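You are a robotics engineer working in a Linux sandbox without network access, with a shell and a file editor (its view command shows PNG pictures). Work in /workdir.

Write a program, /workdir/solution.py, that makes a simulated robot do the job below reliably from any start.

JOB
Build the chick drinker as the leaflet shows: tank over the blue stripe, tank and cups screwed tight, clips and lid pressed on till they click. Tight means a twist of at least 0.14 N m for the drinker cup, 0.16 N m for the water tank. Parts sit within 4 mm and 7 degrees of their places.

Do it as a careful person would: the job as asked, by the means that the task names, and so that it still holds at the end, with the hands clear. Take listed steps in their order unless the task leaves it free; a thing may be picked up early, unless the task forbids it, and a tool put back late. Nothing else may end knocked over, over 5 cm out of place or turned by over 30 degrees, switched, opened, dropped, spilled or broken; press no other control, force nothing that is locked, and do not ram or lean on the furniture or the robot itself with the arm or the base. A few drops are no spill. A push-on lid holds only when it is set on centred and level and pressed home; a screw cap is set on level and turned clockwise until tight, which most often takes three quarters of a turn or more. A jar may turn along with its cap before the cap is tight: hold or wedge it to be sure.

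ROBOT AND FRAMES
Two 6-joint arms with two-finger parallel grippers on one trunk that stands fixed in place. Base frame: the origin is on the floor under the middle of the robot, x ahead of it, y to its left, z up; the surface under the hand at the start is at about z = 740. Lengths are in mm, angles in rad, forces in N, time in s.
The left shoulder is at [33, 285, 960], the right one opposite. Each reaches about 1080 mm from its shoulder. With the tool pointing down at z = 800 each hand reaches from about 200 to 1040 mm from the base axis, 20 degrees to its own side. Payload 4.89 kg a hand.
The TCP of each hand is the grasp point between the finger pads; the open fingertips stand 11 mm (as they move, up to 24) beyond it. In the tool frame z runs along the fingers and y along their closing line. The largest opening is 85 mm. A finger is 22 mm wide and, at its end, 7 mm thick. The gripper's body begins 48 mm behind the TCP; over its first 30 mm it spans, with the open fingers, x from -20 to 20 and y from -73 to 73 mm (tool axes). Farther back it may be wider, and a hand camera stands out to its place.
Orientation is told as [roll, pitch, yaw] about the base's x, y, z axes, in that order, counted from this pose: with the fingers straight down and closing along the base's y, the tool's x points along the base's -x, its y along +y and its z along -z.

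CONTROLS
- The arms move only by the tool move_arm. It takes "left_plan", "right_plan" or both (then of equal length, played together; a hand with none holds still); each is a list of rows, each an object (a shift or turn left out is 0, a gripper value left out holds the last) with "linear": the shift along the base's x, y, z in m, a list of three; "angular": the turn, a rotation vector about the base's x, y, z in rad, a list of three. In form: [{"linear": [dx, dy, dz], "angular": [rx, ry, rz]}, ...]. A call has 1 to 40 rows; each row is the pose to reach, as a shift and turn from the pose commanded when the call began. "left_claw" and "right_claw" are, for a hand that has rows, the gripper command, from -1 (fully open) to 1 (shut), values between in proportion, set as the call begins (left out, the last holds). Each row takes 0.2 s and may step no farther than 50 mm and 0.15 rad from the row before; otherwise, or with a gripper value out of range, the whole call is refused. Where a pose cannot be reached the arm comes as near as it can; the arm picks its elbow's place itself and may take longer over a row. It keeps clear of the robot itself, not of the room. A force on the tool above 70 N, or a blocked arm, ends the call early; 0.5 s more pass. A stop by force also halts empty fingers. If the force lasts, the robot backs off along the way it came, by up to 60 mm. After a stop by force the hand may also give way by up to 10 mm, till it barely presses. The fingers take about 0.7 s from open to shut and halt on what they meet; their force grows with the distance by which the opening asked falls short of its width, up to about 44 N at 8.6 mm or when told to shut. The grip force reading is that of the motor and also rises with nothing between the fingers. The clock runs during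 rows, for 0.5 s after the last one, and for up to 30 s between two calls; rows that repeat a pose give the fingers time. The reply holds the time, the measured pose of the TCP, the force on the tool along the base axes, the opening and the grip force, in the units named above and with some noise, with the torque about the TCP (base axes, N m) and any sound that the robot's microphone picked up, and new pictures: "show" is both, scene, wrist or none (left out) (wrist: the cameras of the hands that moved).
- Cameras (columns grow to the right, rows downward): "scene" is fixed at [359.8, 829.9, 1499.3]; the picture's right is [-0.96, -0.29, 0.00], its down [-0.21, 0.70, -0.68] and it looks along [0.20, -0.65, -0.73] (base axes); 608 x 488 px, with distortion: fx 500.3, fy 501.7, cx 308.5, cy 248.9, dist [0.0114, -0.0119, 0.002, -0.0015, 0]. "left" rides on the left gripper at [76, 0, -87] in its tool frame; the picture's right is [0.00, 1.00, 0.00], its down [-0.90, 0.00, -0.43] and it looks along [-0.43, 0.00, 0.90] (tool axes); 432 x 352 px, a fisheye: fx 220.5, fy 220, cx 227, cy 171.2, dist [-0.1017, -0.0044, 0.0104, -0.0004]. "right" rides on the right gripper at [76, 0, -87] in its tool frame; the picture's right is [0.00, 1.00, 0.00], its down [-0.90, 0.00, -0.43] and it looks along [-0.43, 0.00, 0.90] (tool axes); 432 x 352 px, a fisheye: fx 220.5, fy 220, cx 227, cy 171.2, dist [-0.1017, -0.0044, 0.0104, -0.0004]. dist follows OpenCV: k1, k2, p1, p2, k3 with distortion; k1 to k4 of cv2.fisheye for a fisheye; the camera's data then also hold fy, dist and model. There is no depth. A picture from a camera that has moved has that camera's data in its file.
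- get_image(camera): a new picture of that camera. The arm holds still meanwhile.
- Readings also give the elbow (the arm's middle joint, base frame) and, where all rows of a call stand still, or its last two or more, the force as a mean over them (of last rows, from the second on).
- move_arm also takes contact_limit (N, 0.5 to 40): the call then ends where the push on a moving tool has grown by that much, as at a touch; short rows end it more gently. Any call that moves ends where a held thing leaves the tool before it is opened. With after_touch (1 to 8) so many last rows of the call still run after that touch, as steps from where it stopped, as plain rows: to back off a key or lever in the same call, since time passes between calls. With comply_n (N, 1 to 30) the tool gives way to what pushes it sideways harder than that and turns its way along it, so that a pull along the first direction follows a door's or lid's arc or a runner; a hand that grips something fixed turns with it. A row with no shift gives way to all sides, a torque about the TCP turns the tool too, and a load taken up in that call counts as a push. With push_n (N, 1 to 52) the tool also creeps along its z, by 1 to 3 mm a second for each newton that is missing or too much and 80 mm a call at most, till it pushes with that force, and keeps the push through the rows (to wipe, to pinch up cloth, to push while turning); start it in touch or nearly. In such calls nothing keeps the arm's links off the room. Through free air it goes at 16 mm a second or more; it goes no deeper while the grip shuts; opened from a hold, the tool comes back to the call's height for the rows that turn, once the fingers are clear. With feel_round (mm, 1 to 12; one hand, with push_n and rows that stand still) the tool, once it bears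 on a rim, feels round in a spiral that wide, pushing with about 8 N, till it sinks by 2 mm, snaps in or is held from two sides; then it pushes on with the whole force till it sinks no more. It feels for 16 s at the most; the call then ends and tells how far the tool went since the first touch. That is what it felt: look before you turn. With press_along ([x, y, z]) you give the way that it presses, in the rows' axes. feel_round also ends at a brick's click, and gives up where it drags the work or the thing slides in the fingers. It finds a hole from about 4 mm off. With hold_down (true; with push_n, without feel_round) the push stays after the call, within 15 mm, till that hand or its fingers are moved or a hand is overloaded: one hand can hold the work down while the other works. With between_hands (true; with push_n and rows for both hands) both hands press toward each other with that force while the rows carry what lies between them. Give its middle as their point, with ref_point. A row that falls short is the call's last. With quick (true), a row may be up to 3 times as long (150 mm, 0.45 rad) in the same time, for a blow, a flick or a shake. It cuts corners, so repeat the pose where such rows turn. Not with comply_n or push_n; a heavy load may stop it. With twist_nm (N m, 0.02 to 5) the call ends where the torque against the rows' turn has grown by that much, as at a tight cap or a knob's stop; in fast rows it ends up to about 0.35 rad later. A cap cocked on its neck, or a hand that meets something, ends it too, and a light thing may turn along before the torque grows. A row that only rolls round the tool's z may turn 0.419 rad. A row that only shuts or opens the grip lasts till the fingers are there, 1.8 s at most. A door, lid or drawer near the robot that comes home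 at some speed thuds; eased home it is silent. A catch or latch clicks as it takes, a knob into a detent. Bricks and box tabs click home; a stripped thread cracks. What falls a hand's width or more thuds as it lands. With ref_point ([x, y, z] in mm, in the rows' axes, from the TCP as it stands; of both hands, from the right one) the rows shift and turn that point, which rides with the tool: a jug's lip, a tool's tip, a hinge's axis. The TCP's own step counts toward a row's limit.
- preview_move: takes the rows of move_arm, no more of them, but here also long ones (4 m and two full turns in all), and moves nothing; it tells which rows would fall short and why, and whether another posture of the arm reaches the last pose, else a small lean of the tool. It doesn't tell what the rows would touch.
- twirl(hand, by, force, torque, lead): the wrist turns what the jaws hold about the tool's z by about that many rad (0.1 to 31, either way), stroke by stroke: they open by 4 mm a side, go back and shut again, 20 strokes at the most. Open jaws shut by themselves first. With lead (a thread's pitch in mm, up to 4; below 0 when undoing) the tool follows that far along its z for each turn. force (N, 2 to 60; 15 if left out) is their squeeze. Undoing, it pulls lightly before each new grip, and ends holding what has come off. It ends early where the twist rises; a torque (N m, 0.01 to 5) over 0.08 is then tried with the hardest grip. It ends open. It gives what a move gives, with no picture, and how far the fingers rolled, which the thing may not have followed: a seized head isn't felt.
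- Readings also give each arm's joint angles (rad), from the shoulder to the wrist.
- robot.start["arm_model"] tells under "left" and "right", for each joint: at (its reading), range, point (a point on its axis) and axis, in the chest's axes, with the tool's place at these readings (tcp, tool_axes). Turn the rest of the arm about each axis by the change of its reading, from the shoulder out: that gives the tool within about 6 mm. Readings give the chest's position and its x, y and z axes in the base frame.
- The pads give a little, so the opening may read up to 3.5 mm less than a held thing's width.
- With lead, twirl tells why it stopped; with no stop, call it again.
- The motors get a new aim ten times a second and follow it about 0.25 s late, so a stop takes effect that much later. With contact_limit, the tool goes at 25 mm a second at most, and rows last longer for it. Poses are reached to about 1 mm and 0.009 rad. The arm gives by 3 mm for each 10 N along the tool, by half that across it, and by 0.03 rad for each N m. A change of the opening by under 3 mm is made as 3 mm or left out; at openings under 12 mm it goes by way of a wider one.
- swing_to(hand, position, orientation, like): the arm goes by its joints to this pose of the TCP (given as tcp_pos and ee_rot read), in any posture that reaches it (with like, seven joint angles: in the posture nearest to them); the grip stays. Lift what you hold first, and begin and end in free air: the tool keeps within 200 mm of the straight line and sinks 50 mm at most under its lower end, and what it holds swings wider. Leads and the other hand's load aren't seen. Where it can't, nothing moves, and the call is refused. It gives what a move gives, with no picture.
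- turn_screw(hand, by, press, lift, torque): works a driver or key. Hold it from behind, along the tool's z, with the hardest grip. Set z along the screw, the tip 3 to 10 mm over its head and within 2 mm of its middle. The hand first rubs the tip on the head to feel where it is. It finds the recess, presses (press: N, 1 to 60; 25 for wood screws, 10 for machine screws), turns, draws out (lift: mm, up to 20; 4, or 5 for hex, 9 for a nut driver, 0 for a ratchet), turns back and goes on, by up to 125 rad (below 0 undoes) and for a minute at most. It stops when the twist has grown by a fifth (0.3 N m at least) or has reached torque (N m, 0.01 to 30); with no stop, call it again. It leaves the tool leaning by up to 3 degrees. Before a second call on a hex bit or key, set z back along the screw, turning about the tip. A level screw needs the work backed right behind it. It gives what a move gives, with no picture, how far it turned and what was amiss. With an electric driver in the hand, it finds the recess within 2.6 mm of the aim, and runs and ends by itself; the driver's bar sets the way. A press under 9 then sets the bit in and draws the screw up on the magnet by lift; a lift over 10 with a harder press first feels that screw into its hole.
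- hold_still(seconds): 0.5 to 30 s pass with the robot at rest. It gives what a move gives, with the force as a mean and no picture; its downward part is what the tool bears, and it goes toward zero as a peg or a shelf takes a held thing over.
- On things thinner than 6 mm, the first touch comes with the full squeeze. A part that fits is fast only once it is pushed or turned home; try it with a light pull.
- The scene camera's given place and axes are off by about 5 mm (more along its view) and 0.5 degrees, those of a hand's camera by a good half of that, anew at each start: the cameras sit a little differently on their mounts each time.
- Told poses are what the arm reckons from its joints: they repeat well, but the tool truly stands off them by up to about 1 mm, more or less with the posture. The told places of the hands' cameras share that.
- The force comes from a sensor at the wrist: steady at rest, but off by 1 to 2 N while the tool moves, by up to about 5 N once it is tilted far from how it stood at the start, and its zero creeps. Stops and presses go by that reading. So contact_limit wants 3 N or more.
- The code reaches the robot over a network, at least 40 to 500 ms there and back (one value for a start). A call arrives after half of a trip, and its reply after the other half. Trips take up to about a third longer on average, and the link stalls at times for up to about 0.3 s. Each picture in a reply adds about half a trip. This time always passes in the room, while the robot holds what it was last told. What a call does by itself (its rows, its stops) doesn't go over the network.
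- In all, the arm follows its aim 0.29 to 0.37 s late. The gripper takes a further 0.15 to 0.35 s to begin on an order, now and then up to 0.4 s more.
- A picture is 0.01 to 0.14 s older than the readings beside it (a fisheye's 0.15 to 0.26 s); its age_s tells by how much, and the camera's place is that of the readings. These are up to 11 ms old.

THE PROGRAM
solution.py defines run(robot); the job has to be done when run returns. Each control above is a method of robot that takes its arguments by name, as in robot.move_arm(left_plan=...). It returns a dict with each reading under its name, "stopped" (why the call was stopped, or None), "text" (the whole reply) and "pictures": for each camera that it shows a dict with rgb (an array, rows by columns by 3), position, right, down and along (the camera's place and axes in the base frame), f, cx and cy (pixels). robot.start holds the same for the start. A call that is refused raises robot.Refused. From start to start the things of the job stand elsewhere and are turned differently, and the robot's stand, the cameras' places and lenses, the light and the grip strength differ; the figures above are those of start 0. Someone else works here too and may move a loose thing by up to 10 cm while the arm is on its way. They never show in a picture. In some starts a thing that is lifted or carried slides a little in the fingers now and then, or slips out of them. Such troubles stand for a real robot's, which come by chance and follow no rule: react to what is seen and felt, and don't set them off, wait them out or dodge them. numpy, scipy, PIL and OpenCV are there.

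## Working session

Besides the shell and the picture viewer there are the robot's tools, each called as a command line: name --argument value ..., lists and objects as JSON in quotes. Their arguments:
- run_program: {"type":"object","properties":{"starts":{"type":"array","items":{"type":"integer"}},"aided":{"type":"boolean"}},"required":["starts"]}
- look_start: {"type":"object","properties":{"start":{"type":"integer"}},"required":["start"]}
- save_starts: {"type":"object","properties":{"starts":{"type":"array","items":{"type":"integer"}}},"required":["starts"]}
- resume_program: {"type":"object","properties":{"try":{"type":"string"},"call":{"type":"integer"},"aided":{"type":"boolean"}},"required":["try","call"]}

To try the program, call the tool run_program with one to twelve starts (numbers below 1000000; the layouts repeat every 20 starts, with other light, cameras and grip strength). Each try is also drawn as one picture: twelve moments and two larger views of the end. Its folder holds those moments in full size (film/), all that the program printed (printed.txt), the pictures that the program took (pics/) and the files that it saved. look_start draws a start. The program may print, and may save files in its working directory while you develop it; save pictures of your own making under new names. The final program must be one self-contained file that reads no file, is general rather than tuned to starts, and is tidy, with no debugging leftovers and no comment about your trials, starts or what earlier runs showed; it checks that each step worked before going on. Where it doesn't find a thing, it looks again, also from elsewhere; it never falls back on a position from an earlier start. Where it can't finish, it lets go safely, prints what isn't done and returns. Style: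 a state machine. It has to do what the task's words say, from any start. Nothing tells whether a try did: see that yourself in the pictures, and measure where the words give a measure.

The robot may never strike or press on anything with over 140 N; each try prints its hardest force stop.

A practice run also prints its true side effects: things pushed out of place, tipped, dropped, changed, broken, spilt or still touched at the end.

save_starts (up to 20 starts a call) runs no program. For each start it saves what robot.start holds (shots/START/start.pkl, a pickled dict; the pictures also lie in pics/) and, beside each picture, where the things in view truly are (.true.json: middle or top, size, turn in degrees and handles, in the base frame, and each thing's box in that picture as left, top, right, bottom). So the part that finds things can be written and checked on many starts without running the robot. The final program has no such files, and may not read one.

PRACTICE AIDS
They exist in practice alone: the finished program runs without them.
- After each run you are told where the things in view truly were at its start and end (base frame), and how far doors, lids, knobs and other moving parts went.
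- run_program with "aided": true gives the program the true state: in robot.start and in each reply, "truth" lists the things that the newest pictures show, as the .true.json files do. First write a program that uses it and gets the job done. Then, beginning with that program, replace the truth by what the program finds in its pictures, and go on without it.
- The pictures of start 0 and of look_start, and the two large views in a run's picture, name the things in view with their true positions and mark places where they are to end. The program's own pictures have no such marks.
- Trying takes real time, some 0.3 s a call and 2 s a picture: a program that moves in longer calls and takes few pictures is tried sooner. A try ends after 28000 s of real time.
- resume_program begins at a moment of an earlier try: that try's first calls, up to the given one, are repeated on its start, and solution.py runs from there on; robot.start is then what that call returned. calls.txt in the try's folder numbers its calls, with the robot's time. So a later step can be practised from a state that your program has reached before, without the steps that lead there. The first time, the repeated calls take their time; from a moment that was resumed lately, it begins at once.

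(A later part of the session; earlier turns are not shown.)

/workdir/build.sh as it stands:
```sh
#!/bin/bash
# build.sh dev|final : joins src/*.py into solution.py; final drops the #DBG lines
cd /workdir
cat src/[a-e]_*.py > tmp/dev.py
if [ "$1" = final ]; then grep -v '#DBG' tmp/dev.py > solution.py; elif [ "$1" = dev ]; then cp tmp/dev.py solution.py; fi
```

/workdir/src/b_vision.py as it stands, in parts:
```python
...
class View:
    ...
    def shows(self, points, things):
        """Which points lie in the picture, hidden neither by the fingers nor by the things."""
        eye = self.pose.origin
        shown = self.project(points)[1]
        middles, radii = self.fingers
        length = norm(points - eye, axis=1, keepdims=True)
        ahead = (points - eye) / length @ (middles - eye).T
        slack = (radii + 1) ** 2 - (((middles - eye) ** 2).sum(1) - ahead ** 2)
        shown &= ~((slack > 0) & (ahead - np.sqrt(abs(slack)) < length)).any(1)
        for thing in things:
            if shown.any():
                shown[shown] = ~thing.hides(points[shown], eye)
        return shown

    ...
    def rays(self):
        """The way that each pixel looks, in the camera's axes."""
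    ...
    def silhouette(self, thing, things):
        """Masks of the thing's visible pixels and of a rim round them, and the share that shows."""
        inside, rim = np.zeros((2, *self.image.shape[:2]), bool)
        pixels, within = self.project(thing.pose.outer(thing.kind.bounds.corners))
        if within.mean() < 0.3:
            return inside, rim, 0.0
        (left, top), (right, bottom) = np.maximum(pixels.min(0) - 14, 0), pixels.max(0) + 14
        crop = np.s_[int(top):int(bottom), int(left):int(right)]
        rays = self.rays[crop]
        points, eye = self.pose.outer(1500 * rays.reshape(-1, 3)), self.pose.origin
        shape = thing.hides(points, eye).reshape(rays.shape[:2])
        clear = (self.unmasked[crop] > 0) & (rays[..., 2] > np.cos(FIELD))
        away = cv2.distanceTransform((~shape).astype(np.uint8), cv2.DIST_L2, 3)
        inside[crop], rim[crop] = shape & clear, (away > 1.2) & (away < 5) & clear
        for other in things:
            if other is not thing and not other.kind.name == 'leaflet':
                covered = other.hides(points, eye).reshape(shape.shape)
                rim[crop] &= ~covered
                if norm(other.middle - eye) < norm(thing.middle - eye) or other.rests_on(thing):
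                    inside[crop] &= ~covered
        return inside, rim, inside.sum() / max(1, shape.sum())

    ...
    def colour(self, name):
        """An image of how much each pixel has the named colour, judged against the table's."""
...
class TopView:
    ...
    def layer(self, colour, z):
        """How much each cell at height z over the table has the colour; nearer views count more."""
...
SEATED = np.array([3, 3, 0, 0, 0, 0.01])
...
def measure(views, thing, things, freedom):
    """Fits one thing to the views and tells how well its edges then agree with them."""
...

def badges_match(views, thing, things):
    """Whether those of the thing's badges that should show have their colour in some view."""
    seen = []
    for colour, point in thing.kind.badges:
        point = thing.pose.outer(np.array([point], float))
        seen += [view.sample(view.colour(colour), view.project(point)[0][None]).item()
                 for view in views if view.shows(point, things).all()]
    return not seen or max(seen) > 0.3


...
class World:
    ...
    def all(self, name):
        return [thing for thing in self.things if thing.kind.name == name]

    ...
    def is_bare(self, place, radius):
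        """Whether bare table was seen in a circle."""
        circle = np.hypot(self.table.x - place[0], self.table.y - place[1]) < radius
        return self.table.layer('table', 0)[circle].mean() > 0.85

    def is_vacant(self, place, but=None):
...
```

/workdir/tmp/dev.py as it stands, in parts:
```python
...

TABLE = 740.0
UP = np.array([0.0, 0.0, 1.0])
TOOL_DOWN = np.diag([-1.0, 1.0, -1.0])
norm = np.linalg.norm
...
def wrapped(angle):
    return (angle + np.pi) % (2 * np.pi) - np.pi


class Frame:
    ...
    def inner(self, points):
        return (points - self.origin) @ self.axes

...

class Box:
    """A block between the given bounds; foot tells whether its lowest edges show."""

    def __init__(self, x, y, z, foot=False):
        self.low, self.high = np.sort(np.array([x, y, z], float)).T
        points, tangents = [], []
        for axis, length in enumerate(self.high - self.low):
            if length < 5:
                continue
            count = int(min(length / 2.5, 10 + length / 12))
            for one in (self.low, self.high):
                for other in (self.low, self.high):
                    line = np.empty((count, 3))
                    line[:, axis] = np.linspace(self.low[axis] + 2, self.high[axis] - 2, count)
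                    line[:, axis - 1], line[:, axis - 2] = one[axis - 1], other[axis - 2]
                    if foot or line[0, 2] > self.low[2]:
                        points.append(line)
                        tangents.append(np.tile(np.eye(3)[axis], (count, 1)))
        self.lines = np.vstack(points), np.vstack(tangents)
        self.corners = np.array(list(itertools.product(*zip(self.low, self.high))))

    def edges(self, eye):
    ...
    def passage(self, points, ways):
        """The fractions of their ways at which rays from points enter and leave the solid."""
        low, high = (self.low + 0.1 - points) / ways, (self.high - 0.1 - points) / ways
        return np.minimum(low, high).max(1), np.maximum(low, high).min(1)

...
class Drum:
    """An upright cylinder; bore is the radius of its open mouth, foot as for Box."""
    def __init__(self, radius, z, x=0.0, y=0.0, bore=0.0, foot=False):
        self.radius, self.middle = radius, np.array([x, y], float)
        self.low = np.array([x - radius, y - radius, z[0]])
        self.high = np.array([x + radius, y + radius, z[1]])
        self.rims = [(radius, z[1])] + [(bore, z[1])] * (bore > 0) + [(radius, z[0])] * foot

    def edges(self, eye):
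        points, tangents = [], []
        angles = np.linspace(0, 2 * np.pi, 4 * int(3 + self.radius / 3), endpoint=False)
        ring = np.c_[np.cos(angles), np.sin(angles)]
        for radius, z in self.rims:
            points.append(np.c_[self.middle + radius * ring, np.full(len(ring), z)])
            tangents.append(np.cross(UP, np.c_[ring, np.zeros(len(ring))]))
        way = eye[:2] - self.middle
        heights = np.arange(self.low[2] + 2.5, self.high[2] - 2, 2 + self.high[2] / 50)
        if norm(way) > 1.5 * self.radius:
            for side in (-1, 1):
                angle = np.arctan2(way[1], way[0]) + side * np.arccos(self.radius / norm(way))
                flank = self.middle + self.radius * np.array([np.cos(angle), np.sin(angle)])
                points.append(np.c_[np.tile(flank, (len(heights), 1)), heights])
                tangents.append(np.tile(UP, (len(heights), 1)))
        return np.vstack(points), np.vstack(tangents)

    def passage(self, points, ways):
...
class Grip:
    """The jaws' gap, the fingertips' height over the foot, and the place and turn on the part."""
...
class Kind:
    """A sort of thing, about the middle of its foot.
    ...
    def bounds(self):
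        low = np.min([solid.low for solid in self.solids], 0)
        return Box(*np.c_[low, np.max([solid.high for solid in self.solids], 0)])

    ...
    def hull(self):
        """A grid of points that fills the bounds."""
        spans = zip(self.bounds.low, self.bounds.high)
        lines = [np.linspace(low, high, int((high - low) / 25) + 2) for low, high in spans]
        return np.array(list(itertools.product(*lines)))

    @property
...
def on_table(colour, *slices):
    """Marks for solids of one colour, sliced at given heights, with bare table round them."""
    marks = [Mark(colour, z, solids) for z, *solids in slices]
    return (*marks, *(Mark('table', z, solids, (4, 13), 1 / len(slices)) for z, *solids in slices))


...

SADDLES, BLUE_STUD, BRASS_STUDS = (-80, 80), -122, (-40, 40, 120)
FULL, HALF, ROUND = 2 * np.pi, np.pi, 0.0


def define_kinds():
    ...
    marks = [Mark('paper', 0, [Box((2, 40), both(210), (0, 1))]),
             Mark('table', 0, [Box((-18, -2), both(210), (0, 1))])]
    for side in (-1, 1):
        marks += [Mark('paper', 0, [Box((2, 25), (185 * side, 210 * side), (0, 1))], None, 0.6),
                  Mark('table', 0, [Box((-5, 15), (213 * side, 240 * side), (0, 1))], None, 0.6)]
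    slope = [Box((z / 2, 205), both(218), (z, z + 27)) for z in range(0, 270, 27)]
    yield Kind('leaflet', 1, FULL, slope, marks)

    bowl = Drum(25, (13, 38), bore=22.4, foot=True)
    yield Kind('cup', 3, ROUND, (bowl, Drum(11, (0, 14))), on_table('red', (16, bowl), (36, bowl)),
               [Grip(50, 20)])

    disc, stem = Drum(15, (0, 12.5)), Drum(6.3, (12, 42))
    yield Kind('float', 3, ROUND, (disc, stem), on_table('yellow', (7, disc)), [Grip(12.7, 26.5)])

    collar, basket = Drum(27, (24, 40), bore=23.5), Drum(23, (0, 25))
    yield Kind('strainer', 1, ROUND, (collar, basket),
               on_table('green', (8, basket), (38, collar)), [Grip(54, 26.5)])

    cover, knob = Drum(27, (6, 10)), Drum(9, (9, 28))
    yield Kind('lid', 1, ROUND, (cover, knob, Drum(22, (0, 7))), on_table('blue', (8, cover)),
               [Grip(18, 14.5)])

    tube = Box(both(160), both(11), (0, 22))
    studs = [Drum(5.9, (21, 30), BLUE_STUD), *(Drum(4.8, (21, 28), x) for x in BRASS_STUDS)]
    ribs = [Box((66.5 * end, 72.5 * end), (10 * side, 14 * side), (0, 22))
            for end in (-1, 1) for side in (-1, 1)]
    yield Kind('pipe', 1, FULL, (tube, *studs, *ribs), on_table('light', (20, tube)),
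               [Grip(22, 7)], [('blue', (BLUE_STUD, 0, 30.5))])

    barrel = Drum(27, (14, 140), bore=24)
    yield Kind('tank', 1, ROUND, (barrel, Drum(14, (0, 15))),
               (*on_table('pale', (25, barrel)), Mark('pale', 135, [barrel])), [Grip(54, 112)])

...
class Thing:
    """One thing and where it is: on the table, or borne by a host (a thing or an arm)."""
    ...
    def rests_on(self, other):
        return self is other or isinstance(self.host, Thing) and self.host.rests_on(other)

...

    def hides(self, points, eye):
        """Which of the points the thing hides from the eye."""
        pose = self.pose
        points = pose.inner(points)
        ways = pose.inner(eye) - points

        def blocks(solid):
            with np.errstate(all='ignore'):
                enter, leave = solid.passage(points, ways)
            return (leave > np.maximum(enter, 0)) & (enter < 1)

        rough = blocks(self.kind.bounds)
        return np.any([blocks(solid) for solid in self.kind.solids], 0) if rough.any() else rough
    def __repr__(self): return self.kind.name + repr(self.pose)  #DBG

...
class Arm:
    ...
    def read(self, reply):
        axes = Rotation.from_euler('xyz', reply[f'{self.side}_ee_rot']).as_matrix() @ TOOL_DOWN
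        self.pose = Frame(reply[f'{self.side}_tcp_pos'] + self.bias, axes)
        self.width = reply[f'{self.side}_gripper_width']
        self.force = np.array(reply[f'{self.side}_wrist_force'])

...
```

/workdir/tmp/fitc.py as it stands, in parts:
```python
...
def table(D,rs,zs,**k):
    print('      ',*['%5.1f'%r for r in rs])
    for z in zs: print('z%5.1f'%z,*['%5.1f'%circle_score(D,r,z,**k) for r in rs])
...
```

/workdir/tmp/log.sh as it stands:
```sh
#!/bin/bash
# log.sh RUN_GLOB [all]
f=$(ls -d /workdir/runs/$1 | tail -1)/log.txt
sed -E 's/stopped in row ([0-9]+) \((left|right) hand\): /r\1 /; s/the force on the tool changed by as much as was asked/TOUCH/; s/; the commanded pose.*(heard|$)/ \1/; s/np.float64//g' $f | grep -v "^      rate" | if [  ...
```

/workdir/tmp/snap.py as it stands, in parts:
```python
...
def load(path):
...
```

View /workdir/start0/pics/000_scene.png

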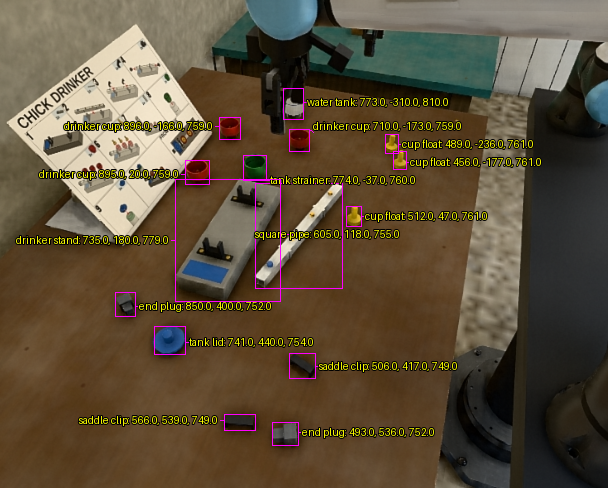

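View /workdir/runs/017_start0/film.png

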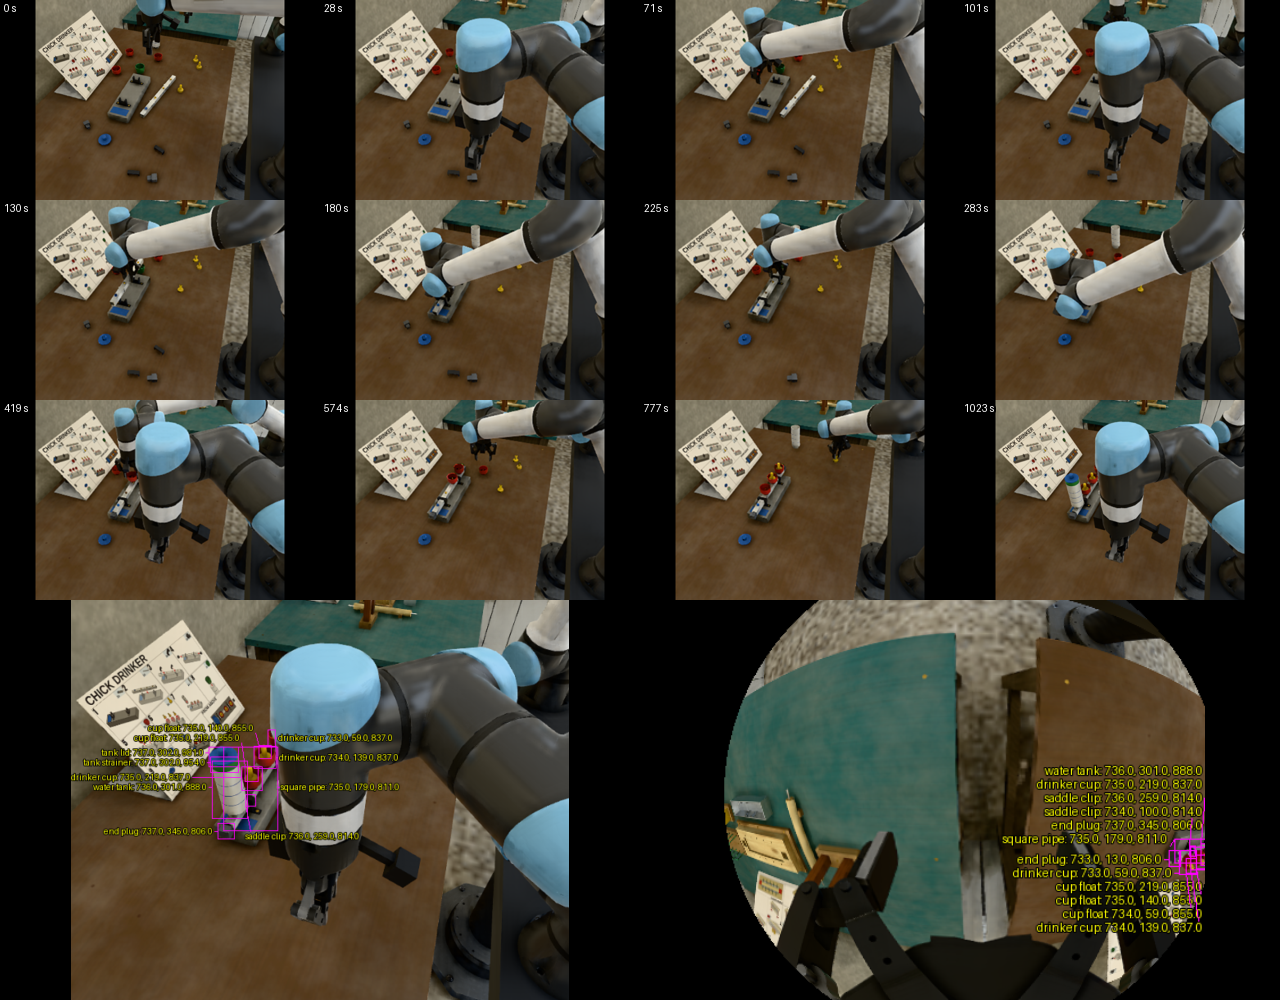

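```bash
cd /workdir && tmp/log.sh 017_start0 | cut -c1-220 | head -150
```

```text
SURVEY None
  found [stand<732.9 179.7 740.0 y-1.569 t0.000>, leaflet<942.5 52.5 740.0 y0.020 t0.000>, cup<895.0 19.3 740.0 y-0.000 t0.000>, cup<896.2 -167.1 740.0 y-0.000 t0.000>, cup<710.2 -173.6 740.0 y-0.000 t0.000>, float<510.0
PLAN None
CALIBRATE None
  cameras [(array([-2.87,  0.18, -2.07]), array([-0.28,  0.25,  0.1 ])), (array([-1.95, -2.97, -4.35]), array([-0.36, -0.09, -0.63]))]
PLAN None
  pick left pipe<602.8 117.2 740.0 y-1.786 t0.000> Grip(width=22, tips=7, along=0.0, turn=0.0) <602.8 117.2 770.5 y-1.786 t0.000> score 39.9 spot None
APPROACH pipe
  truth pipe<602.9 117.2 740.0 y-1.787 t0.000> off [-2.14 -0.83  0.  ] yaw -102.0 tilt 0
PLAN pipe
  pick left pipe<602.9 117.2 740.0 y-1.787 t0.000> Grip(width=22, tips=7, along=0.0, turn=0.0) <602.9 117.2 770.5 y-1.787 t0.000> score 43.1 spot None
GRASP pipe
ALIGN pipe
  held 0.68 [ 0.   -0.   -0.06] [ 0. -0.  0.] 92
  stand 0.83 <733.1 179.6 740.0 y-1.570 t0.000> [0.15 0.29 0.  ]
  seat <733.1 179.6 796.0 y-1.570 t0.000> [0.15 0.29 0.  ]
  truth pipe<732.8 139.6 857.8 y-1.576 t0.004> off [-1.29 -0.44 -0.23] yaw -90.0 tilt 0
  truth stand<733.1 179.6 740.0 y-1.570 t0.000> off [-1.93 -0.44  0.  ] yaw -90.0 tilt 0
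INSERT pipe
  short 22.2 aside [ -0.25  -0.21 -22.17]
  short 0.5 aside [-0.15 -0.21 -0.47]
RELEASE pipe
  seated 0.74 colour 0.91 [ 0.62  0.22 -0.  ]
  truth pipe<733.3 178.9 796.0 y-1.573 t0.000> off [-1.7  -1.05 -0.  ] yaw -90.0 tilt 0
PLAN pipe
  pick left clip<503.0 416.4 740.0 y1.225 t0.000> Grip(width=45, tips=5, along=0.0, turn=0.0) <503.0 416.4 766.0 y-1.917 t0.000> score 34.9 spot None
APPROACH clip
  truth clip<503.8 415.8 740.0 y1.230 t0.000> off [-2.19 -1.16  0.5 ] yaw 71.0 tilt 0
PLAN clip
  pick left clip<503.8 415.8 740.0 y1.230 t0.000> Grip(width=45, tips=5, along=0.0, turn=0.0) <503.8 415.8 766.0 y-1.912 t0.000> score 36.5 spot None
GRASP clip
ALIGN clip
  held 0.54 [-0.    0.   -0.86] [ 0. -0.  0.] 65
  stand 0.83 <733.2 179.4 740.0 y-1.571 t0.000> [ 0.22 -0.17  0.  ]
  seat <733.2 259.4 804.0 y-1.571 t0.000> [ 0.22 -0.17  0.  ]
  truth clip<733.1 219.0 865.3 y1.564 t0.006> off [-1.94 -1.   -0.25] yaw 90.0 tilt 1
  truth stand<733.2 179.4 740.0 y-1.571 t0.000> off [-1.84 -0.6   0.  ] yaw -90.0 tilt 0
INSERT clip
  short -0.2 aside [-0.83  0.27 -0.85]
PRESS clip
RELEASE clip
  seated 0.44 colour 0.00 [0.63 0.06 0.  ]
  truth clip<733.2 260.0 804.0 y1.568 t0.000> off [-1.84  0.02 -0.5 ] yaw 90.0 tilt 0
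PLAN clip
  pick left clip<564.8 537.9 740.0 y1.804 t0.000> Grip(width=45, tips=5, along=0.0, turn=0.0) <564.8 537.9 766.0 y-1.337 t0.000> score 28.3 spot None
APPROACH clip
  truth clip<564.5 537.3 740.0 y1.819 t0.000> off [-1.55 -1.67  0.5 ] yaw -77.0 tilt 0
PLAN clip
  pick left clip<564.5 537.3 740.0 y1.819 t0.000> Grip(width=45, tips=5, along=0.0, turn=0.0) <564.5 537.3 766.0 y-1.322 t0.000> score 28.4 spot None
GRASP clip
ALIGN clip
  held 0.63 [ 0.   -0.   -0.18] [ 0.  0. -0.] 65
  stand 0.76 <733.2 179.7 740.0 y-1.572 t0.000> [-0.02  0.31  0.  ]
  seat <733.1 99.7 804.0 y-1.572 t0.000> [-0.02  0.31  0.  ]
  truth stand<733.2 179.7 740.0 y-1.572 t0.000> off [-1.77 -0.29  0.  ] yaw -90.0 tilt 0
  truth clip<733.2 58.8 866.0 y1.568 t0.004> off [-0.84 -1.21 -0.53] yaw -90.0 tilt 0
INSERT clip
  short 12.7 aside [ -0.27  -0.27 -13.77]
  short -0.1 aside [-0.77  1.13 -0.97]
PRESS clip
RELEASE clip
  seated 0.60 colour 0.00 [ 0.04 -0.26  0.  ]
  truth clip<733.4 99.7 804.0 y1.568 t0.000> off [-1.64 -0.25 -0.5 ] yaw -90.0 tilt 0
PLAN clip
  pick left plug<847.7 398.8 740.0 y-0.694 t0.000> Grip(width=24, tips=5, along=10, turn=0.0) <855.4 392.4 768.3 y-0.694 t0.000> score 41.0 spot None
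APPROACH plug
  truth plug<848.0 399.1 740.0 y-0.676 t0.000> off [-1.99 -0.92  0.  ] yaw -40.0 tilt 0
PLAN plug
  pick left plug<848.0 399.1 740.0 y-0.676 t0.000> Grip(width=24, tips=5, along=10, turn=0.0) <855.8 392.8 768.3 y-0.676 t0.000> score 42.0 spot None
GRASP plug
ALIGN plug
  held 0.35 [ 0.  -0.   0.2] [ 0. -0. -0.] 74
  stand 0.60 <733.1 179.6 740.0 y-1.571 t0.000> [ 0.11 -0.09  0.  ]
  seat <733.1 17.6 795.0 y-1.571 t0.000> [ 0.1  -0.06  0.  ]
  truth plug<733.1 -43.4 857.7 y-1.578 t0.004> off [-0.96  0.57 -0.32] yaw -89.0 tilt 0
  truth stand<733.1 179.6 740.0 y-1.571 t0.000> off [-1.86 -0.37  0.  ] yaw -90.0 tilt 0
INSERT plug
  short -1.4 aside [ 1.38  0.66 -0.15]
RELEASE plug
  seated 0.89 colour 0.43 [-1.18 -0.52  0.  ]
  truth plug<732.5 18.8 795.0 y-1.571 t0.000> off [-2.46  0.83 -0.  ] yaw -90.0 tilt 3
PLAN plug
  pick left plug<491.0 535.2 740.0 y-2.716 t0.000> Grip(width=24, tips=5, along=10, turn=0.0) <481.8 531.1 768.3 y0.426 t0.000> score 39.3 spot None
APPROACH plug
  truth plug<491.5 534.8 740.0 y-2.722 t0.000> off [-1.47 -1.19  0.  ] yaw -156.0 tilt 0
PLAN plug
  pick left plug<491.5 534.8 740.0 y-2.722 t0.000> Grip(width=24, tips=5, along=10, turn=0.0) <482.4 530.7 768.3 y0.420 t0.000> score 40.9 spot None
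GRASP plug
ALIGN plug
  held 0.82 [-0.    0.   -0.93] [-0.  0. -0.] 34
  stand 0.73 <733.4 178.9 740.0 y-1.571 t0.000> [ 0.16 -0.69  0.  ]
  seat <733.4 340.8 795.0 y1.571 t0.000> [ 0.21 -0.88 -0.  ]
  truth stand<733.4 178.9 740.0 y-1.571 t0.000> off [-1.59 -1.06  0.  ] yaw -90.0 tilt 0
  truth plug<733.0 322.5 857.1 y1.568 t0.006> off [-1.9  -0.41  0.08] yaw 90.0 tilt 1
INSERT plug
  short 0.1 aside [0.07 0.21 0.06]
RELEASE plug
  seated 0.75 colour 0.74 [1.33 0.39 0.  ]
  truth plug<733.0 342.1 795.0 y1.571 t0.000> off [-1.98  0.1  -0.  ] yaw 90.0 tilt 3
PLAN plug
  pick right cup<708.7 -173.0 740.0 y-0.000 t0.000> Grip(width=50, tips=20, along=0.0, turn=0.0) <708.7 -173.0 780.1 y0.785 t0.000> score 43.5 spot None
APPROACH cup
  truth cup<708.4 -173.2 740.0 y-0.000 t0.000> off [-1.6  -0.21  0.  ] yaw 72.0 tilt 0
PLAN cup
  pick right cup<708.4 -173.2 740.0 y-0.000 t0.000> Grip(width=50, tips=20, along=0.0, turn=0.0) <708.4 -173.2 780.1 y0.785 t0.000> score 43.6 spot None
GRASP cup
ALIGN cup
  held 0.56 [-0.   -0.    0.39] [ 0. -0.  0.] 109
  stand 0.66 <733.7 178.5 740.0 y-1.570 t0.000> [ 0.41 -0.42  0.  ]
  seat <733.8 58.0 818.0 y-1.569 t0.000> [ 0.39 -0.79 -0.  ]
  truth cup<744.4 96.9 879.9 y1.309 t0.002> off [-0.61 -1.16 -0.15] yaw 102.0 tilt 0
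  truth stand<733.7 178.5 740.0 y-1.570 t0.000> off [-1.27 -1.48  0.  ] yaw -90.0 tilt 0
INSERT cup
  short 0.4 aside [-0.51  0.08 -4.75]
SCREW cup
  rolled 18.309
RELEASE cup
  seated 0.74 colour 0.91 [ 1.71  0.47 -0.  ]
  truth cup<733.8 59.8 818.0 y1.311 t0.000> off [-1.19 -0.25 -0.  ] yaw 102.0 tilt 0
PLAN cup
  pick right cup<896.3 -166.1 740.0 y-0.000 t0.000> Grip(width=50, tips=20, along=0.0, turn=0.0) <896.3 -166.1 780.1 y-0.262 t0.000> score 39.7 spot None
APPROACH cup
  truth cup<894.9 -166.6 740.0 y-0.000 t0.000> off [-1.11 -0.56  0.  ] yaw 116.0 tilt 0
PLAN cup
  pick right cup<894.9 -166.6 740.0 y-0.000 t0.000> Grip(width=50, tips=20, along=0.0, turn=0.0) <894.9 -166.6 780.1 y-0.262 t0.000> score 41.3 spot None
GRASP cup
ALIGN cup
  held 0.48 [0.   0.   1.06] [0. 0. 0.] 102
  stand 0.63 <733.8 179.6 740.0 y-1.571 t0.000> [0.04 1.11 0.  ]
  seat <733.6 140.1 818.0 y-1.569 t0.000> [-0.12  2.14 -0.  ]
  truth cup<743.7 99.1 881.0 y-1.298 t0.007> off [-0.4   0.07 -0.05] yaw 57.0 tilt 0
  truth stand<733.8 179.6 740.0 y-1.571 t0.000> off [-1.2  -0.37  0.  ] yaw -90.0 tilt 0
INSERT cup
  short 0.5 aside [-0.34  0.28 -4.85]
SCREW cup
  rolled 18.902
RELEASE cup
  seated 0.67 colour 0.92 [ 0.04  0.04 -0.  ]
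  truth cup<733.6 140.1 818.0 y-1.307 t0.000> off [-0.37  0.1  -0.  ] yaw 56.0 tilt 0
PLAN cup
  pick left cup<894.5 19.1 740.0 y-0.000 t0.000> Grip(width=50, tips=20, along=0.0, turn=0.0) <893.0 19.5 781.3 y-0.262 t0.120> score 13.5 spot <650.0 -60.0 740.0 y-1.047 t0.000>
APPROACH cup
  truth cup<892.8 20.0 740.0 y-0.000 t0.000> off [-2.15  0.04  0.  ] yaw -5.0 tilt 0
PLAN cup
  pick left cup<892.8 20.0 740.0 y-0.000 t0.000> Grip(width=50, tips=20, along=0.0, turn=0.0) <891.3 20.4 781.3 y-0.262 t0.120> score 16.1 spot <650.0 -60.0 740.0 y-0.524 t0.000>
GRASP cup
SET_DOWN cup
TROUBLE the cup has left the fingers
RECOVER cup
  dropped cup<650.3 -60.2 896.9 y-0.529 t0.004>
```

```bash
cd /workdir && cp -r src tmp/src_017 && python3 - <<'EOF'
import re
def sub(path, old, new):
    s = open(path).read()
    assert s.count(old) == 1, (path, old, s.count(old))
    open(path, 'w').write(s.replace(old, new))
A, B, C, D = ['src/%s.py' % n for n in ('a_geometry', 'b_vision', 'c_arm', 'd_job')]

# ---- geometry
sub(A, """        self.corners = np.array(list(itertools.product(*zip(self.low, self.high))))
""", """        self.hull = np.array(list(itertools.product(*map(spaced, self.low, self.high))))
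""")
sub(A, """class Box:
""", """def spaced(low, high):
    return np.linspace(low, high, int((high - low) / 20) + 2)


def circle(count):
    \"\"\"Level unit vectors, evenly spread.\"\"\"
    angles = np.linspace(0, FULL, count, endpoint=False)
    return np.c_[np.cos(angles), np.sin(angles), np.zeros(count)]


class Box:
""")
sub(A, """        self.rims = [(radius, z[1])] + [(bore, z[1])] * (bore > 0) + [(radius, z[0])] * foot
""", """        self.rims = [(radius, z[1])] + [(bore, z[1])] * (bore > 0) + [(radius, z[0])] * foot
        self.hull = np.vstack([radius * circle(16) + (x, y, level) for level in spaced(*z)])
""")
sub(A, """        angles = np.linspace(0, 2 * np.pi, 4 * int(3 + self.radius / 3), endpoint=False)
        ring = np.c_[np.cos(angles), np.sin(angles)]
        for radius, z in self.rims:
            points.append(np.c_[self.middle + radius * ring, np.full(len(ring), z)])
            tangents.append(np.cross(UP, np.c_[ring, np.zeros(len(ring))]))
""", """        ring = circle(4 * int(3 + self.radius / 3))
        for radius, z in self.rims:
            points.append(radius * ring + (*self.middle, z))
            tangents.append(np.cross(UP, ring))
""")
sub(A, """        \"\"\"A grid of points that fills the bounds.\"\"\"
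        spans = zip(self.bounds.low, self.bounds.high)
        lines = [np.linspace(low, high, int((high - low) / 25) + 2) for low, high in spans]
        return np.array(list(itertools.product(*lines)))
""", """        \"\"\"Points all over its surface.\"\"\"
        return np.vstack([solid.hull for solid in self.solids])
""")
sub(A, """TABLE = 740.0
""", """TABLE = 740.0
FULL, HALF, ROUND = 2 * np.pi, np.pi, 0.0
""")
sub(A, """SADDLES, BLUE_STUD, BRASS_STUDS = (-80, 80), -122, (-40, 40, 120)
FULL, HALF, ROUND = 2 * np.pi, np.pi, 0.0
""", """SADDLES, BLUE_STUD, BRASS_STUDS = (-80, 80), -122, (-40, 40, 120)
""")
sub(A, "return (angle + np.pi) % (2 * np.pi) - np.pi", "return (angle + HALF) % FULL - HALF")
sub(A, """    bowl = Drum(25, (13, 38), bore=22.4, foot=True)
    yield Kind('cup', 3, ROUND, (bowl, Drum(11, (0, 14))), on_table('red', (16, bowl), (36, bowl)),
               [Grip(50, 20)])
""", """    brim, bowl = Drum(25.1, (26, 38), bore=22.7), Drum(24.2, (13, 27), foot=True)
    yield Kind('cup', 3, ROUND, (brim, bowl, Drum(11, (0, 14))),
               on_table('red', (16, bowl), (36, brim)), [Grip(50, 20)])
""")
sub(A, """    studs = [Drum(5.9, (21, 30), BLUE_STUD), *(Drum(4.8, (21, 28), x) for x in BRASS_STUDS)]
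""", """    studs = [Drum(5.2, (22, 26.5), x, foot=True) for x in BRASS_STUDS]
    studs.append(Drum(5.9, (22, 30), BLUE_STUD, foot=True))
""")
sub(A, """    def hides(self, points, eye):
        \"\"\"Which of the points the thing hides from the eye.\"\"\"
        pose = self.pose
        points = pose.inner(points)
        ways = pose.inner(eye) - points

        def blocks(solid):
            with np.errstate(all='ignore'):
                enter, leave = solid.passage(points, ways)
            return (leave > np.maximum(enter, 0)) & (enter < 1)

        rough = blocks(self.kind.bounds)
        return np.any([blocks(solid) for solid in self.kind.solids], 0) if rough.any() else rough
""", """    def depth(self, eye, points):
        \"\"\"After what fraction of the way to each point a ray from the eye meets the thing.\"\"\"
        pose = self.pose
        eye = pose.inner(eye)[None]
        ways = pose.inner(points) - eye

        def meeting(solid):
            with np.errstate(all='ignore'):
                enter, leave = solid.passage(eye, ways)
            return np.where(leave > np.maximum(enter, 0), enter, np.inf)

        rough = meeting(self.kind.bounds)
        if np.isinf(rough).all():
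            return rough
        return np.min([meeting(solid) for solid in self.kind.solids], 0)
""")

# ---- vision
sub(B, "shown[shown] = ~thing.hides(points[shown], eye)", "shown[shown] = thing.depth(eye, points[shown]) > 1")
sub(B, "thing.kind.bounds.corners", "thing.kind.hull")
sub(B, """        shape = thing.hides(points, eye).reshape(rays.shape[:2])
""", """        depth = thing.depth(eye, points).reshape(rays.shape[:2])
        shape = np.isfinite(depth)
""")
sub(B, """            if other is not thing and not other.kind.name == 'leaflet':
                covered = other.hides(points, eye).reshape(shape.shape)
                rim[crop] &= ~covered
                if norm(other.middle - eye) < norm(thing.middle - eye) or other.rests_on(thing):
                    inside[crop] &= ~covered
""", """            if other is not thing and other.kind.name != 'leaflet':
                other_depth = other.depth(eye, points).reshape(shape.shape)
                rim[crop] &= np.isinf(other_depth)
                inside[crop] &= depth < other_depth
""")
sub(B, """def badges_match(""", """def filling(view, thing, things):
    \"\"\"The share of the thing's visible silhouette that has its colour.\"\"\"
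    inside = view.silhouette(thing, things)[0]
    return view.colour(thing.kind.marks[0].colour)[inside].mean() if inside.sum() > 20 else 0.0


def badges_match(""")
sub(B, """        circle = np.hypot(self.table.x - place[0], self.table.y - place[1]) < radius
        return self.table.layer('table', 0)[circle].mean() > 0.85
""", """        within = np.hypot(self.table.x - place[0], self.table.y - place[1]) < radius
        return self.table.layer('table', 0)[within].mean() > 0.85
""")
EOF
grep -n "hides\|corners" src/*.py; tmp/log.sh 017_start0 all | grep -A12 "^INSERT cup" | cut -c1-330 | head -32
```

```text
src/c_arm.py:365:            corners = [self.raised(arm, tool, height) for tool in (arm.pose, goal)]
src/c_arm.py:366:            cruise = arm.sweep(*corners, 30)
src/c_arm.py:367:            climbs = [*arm.sweep(arm.pose, corners[0], 30), *arm.sweep(corners[1], goal, 30)[:-1]]
src/c_arm.py:370:            routes.append((min(gap, least), corners))
src/c_arm.py:373:        gap, corners = max(routes, key=first)
src/c_arm.py:376:        return [corner for corner, end in zip(corners, (arm.pose, goal))
INSERT cup
    #168 314s r <734.0 58.6 920.2 y1.309 t0.003> w50.5 F [-0.2 -0.6  0.2] T [ 0.06 -0.03  0.01]  
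    #169 316s r <733.9 58.1 870.1 y1.309 t0.008> w50.5 F [-0.1  0.4  0. ] T [-0.09 -0.03  0.  ]  
    #170 317s r <733.9 58.6 863.1 y1.309 t0.007> w50.5 F [ 0.6 -0.2  0.3] T [0.08 0.05 0.04] {'contact_limit': 4} r5 TOUCH 
  short 0.4 aside [-0.51  0.08 -4.75]
SCREW cup
    #171 397s r <734.2 59.3 860.5 y-1.070 t0.006> w73.7 F [ 0.7  0.1 -0.9] T [-0.02  0.08 -0.01] {'by': 22, 'force': 20, 'torque': 0.28, 'lead': 1.5} the twist at the wrist rose to the torque asked for fingers rolled: 18.309 strokes: 8 stopped: the twist at the wrist rose to the torque asked for
  rolled 18.309
RELEASE cup
    #172 399s r <733.5 59.9 928.9 y-1.070 t0.006> w73.7 F [ 0.7  0.2 -1.1] T [-0.05  0.1  -0.02]  
    #173 picture [-0.65  0.19  0.06]
  seated 0.74 colour 0.91 [ 1.71  0.47 -0.  ]
  truth cup<733.8 59.8 818.0 y1.311 t0.000> off [-1.19 -0.25 -0.  ] yaw 102.0 tilt 0
--
INSERT cup
    #185 418s r <733.3 141.2 921.5 y-1.309 t0.003> w49.3 F [-0.1  0.   0. ] T [-0.01 -0.03 -0.01]  
    #186 420s r <734.1 140.6 870.0 y-1.309 t0.003> w49.3 F [ 0.5  0.  -0.1] T [-0.03  0.05 -0.01]  
    #187 421s r <733.5 140.4 870.5 y-1.309 t0.003> w49.3 F [ 0.3  0.1 -0.6] T [-0.03  0.02  0.  ]  
    #188 422s r <733.8 140.4 863.3 y-1.309 t0.003> w49.3 F [1.3 0.3 0.3] T [-0.04  0.09  0.01] {'contact_limit': 4} r5 TOUCH 
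  short 0.5 aside [-0.34  0.28 -4.85]
SCREW cup
    #189 489s r <734.0 140.0 861.0 y-2.175 t0.019> w72.8 F [ 0.6 -0.7  0.2] T [ 0.08  0.07 -0.01] {'by': 22, 'force': 20, 'torque': 0.28, 'lead': 1.5}  fingers rolled: 16.581 strokes: 6
    #190 517s r <734.2 140.4 861.3 y-0.609 t0.021> w71.9 F [ 0.7 -0.3 -0.6] T [0.02 0.1  0.01] {'by': 22, 'force': 20, 'torque': 0.28, 'lead': 1.5} the twist at the wrist rose to the torque asked for fingers rolled: 2.321 strokes: 3 stopped: the twist at the wrist rose to the torque asked for
  rolled 18.902
RELEASE cup
    #191 519s r <734.2 141.1 929.0 y-0.609 t0.021> w71.9 F [ 1.3  0.5 -0.9] T [-0.12  0.19 -0.01]  
    #192 picture [-0.88  0.5   0.39]
--
INSERT cup
    #226 589s l <732.6 218.7 920.1 y-1.318 t0.003> w49.9 F [ 0.3  0.5 -0.5] T [-0.08  0.04  0.01]  
    #227 590s l <734.0 219.1 870.8 y-1.326 t0.004> w49.9 F [ 0.3  0.9 -0.2] T [-0.14  0.06  0.01]  
    #228 591s l <733.7 218.9 870.0 y-1.318 t0.004> w49.9 F [ 0.5  0.7 -0.3] T [-0.11  0.1   0.01]  
```

```bash
cd /workdir && ./build.sh && cat > tmp/t_sits.py <<'EOF'
from snap import *
import glob, collections
res = collections.defaultdict(list)
for run in sorted(glob.glob('/workdir/runs/%s' % sys.argv[1])):
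    files = sorted(glob.glob(run + '/s*_*.pkl'))
    for i, p in enumerate(files):
        if '_done_' not in p: continue
        view, things, held, d = load(p)
        t = things[d['index']]
        place = t.pose
        a = measure([view], t, things, SEATED); c = filling(view, t, things)
        off = norm(t.pose.origin - place.origin)
        # negative: the view before the insertion
        v2, th2, h2, d2 = load(files[i-1])
        n = Thing(t.kind, place); th2.append(n)
        a2 = measure([v2], n, th2, SEATED); c2 = filling(v2, n, th2)
        res[t.kind.name].append((a, c, off, a2, c2))
for k, v in res.items():
    v = np.array(v)
    print(k, 'pos', ' '.join('%.2f+%.2f' % (a, c) for a, c in v[:, :2]), 'maxoff %.1f' % v[:, 2].max())
    print('    neg', ' '.join('%.2f+%.2f' % (a, c) for a, c in v[:, 3:]))
EOF
python3 tmp/t_sits.py '01[67]*'
```

```text
pipe pos 0.75+0.93 0.75+0.93 0.72+0.93 0.78+0.93 0.72+0.93 maxoff 0.9
    neg 0.00+0.00 0.00+0.00 0.00+0.00 0.00+0.00 0.00+0.00
clip pos 0.54+0.93 0.47+0.93 0.46+0.95 0.60+0.92 0.55+0.89 0.52+0.93 0.58+0.93 0.54+0.91 0.55+0.94 maxoff 0.0
    neg 0.43+0.38 0.45+0.38 0.35+0.37 0.35+0.38 0.31+0.32 0.31+0.33 0.37+0.39 0.33+0.32 0.27+0.32
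plug pos 0.81+0.94 0.81+0.92 0.89+0.92 0.75+0.90 0.81+0.96 0.83+0.98 0.87+0.96 0.69+0.94 maxoff 0.0
    neg 0.32+0.03 0.29+0.20 0.26+0.03 0.38+0.25 0.29+0.02 0.26+0.02 0.32+0.04 0.17+0.40
cup pos 0.75+0.95 0.75+0.94 0.72+0.94 0.76+0.92 0.69+0.79 0.74+0.91 0.70+0.90 0.76+0.95 maxoff 0.5
    neg 0.22+0.00 0.20+0.00 0.19+0.00 0.36+0.00 0.20+0.00 0.19+0.00 0.14+0.00 0.26+0.00
float pos 0.66+0.96 0.78+1.00 0.50+0.89 0.97+1.00 0.75+1.00 0.66+1.00 maxoff 2.3
    neg 0.22+0.00 0.28+0.02 0.22+0.00 0.22+0.04 0.19+0.04 0.09+0.03
tank pos 0.94+0.99 0.91+1.00 maxoff 0.0
    neg 0.33+0.63 0.31+0.59
strainer pos 0.75+0.97 0.84+0.97 maxoff 0.0
    neg 0.43+0.01 0.45+0.00
lid pos 0.90+0.99 0.88+0.99 maxoff 0.0
    neg 0.52+0.01 0.49+0.06
```

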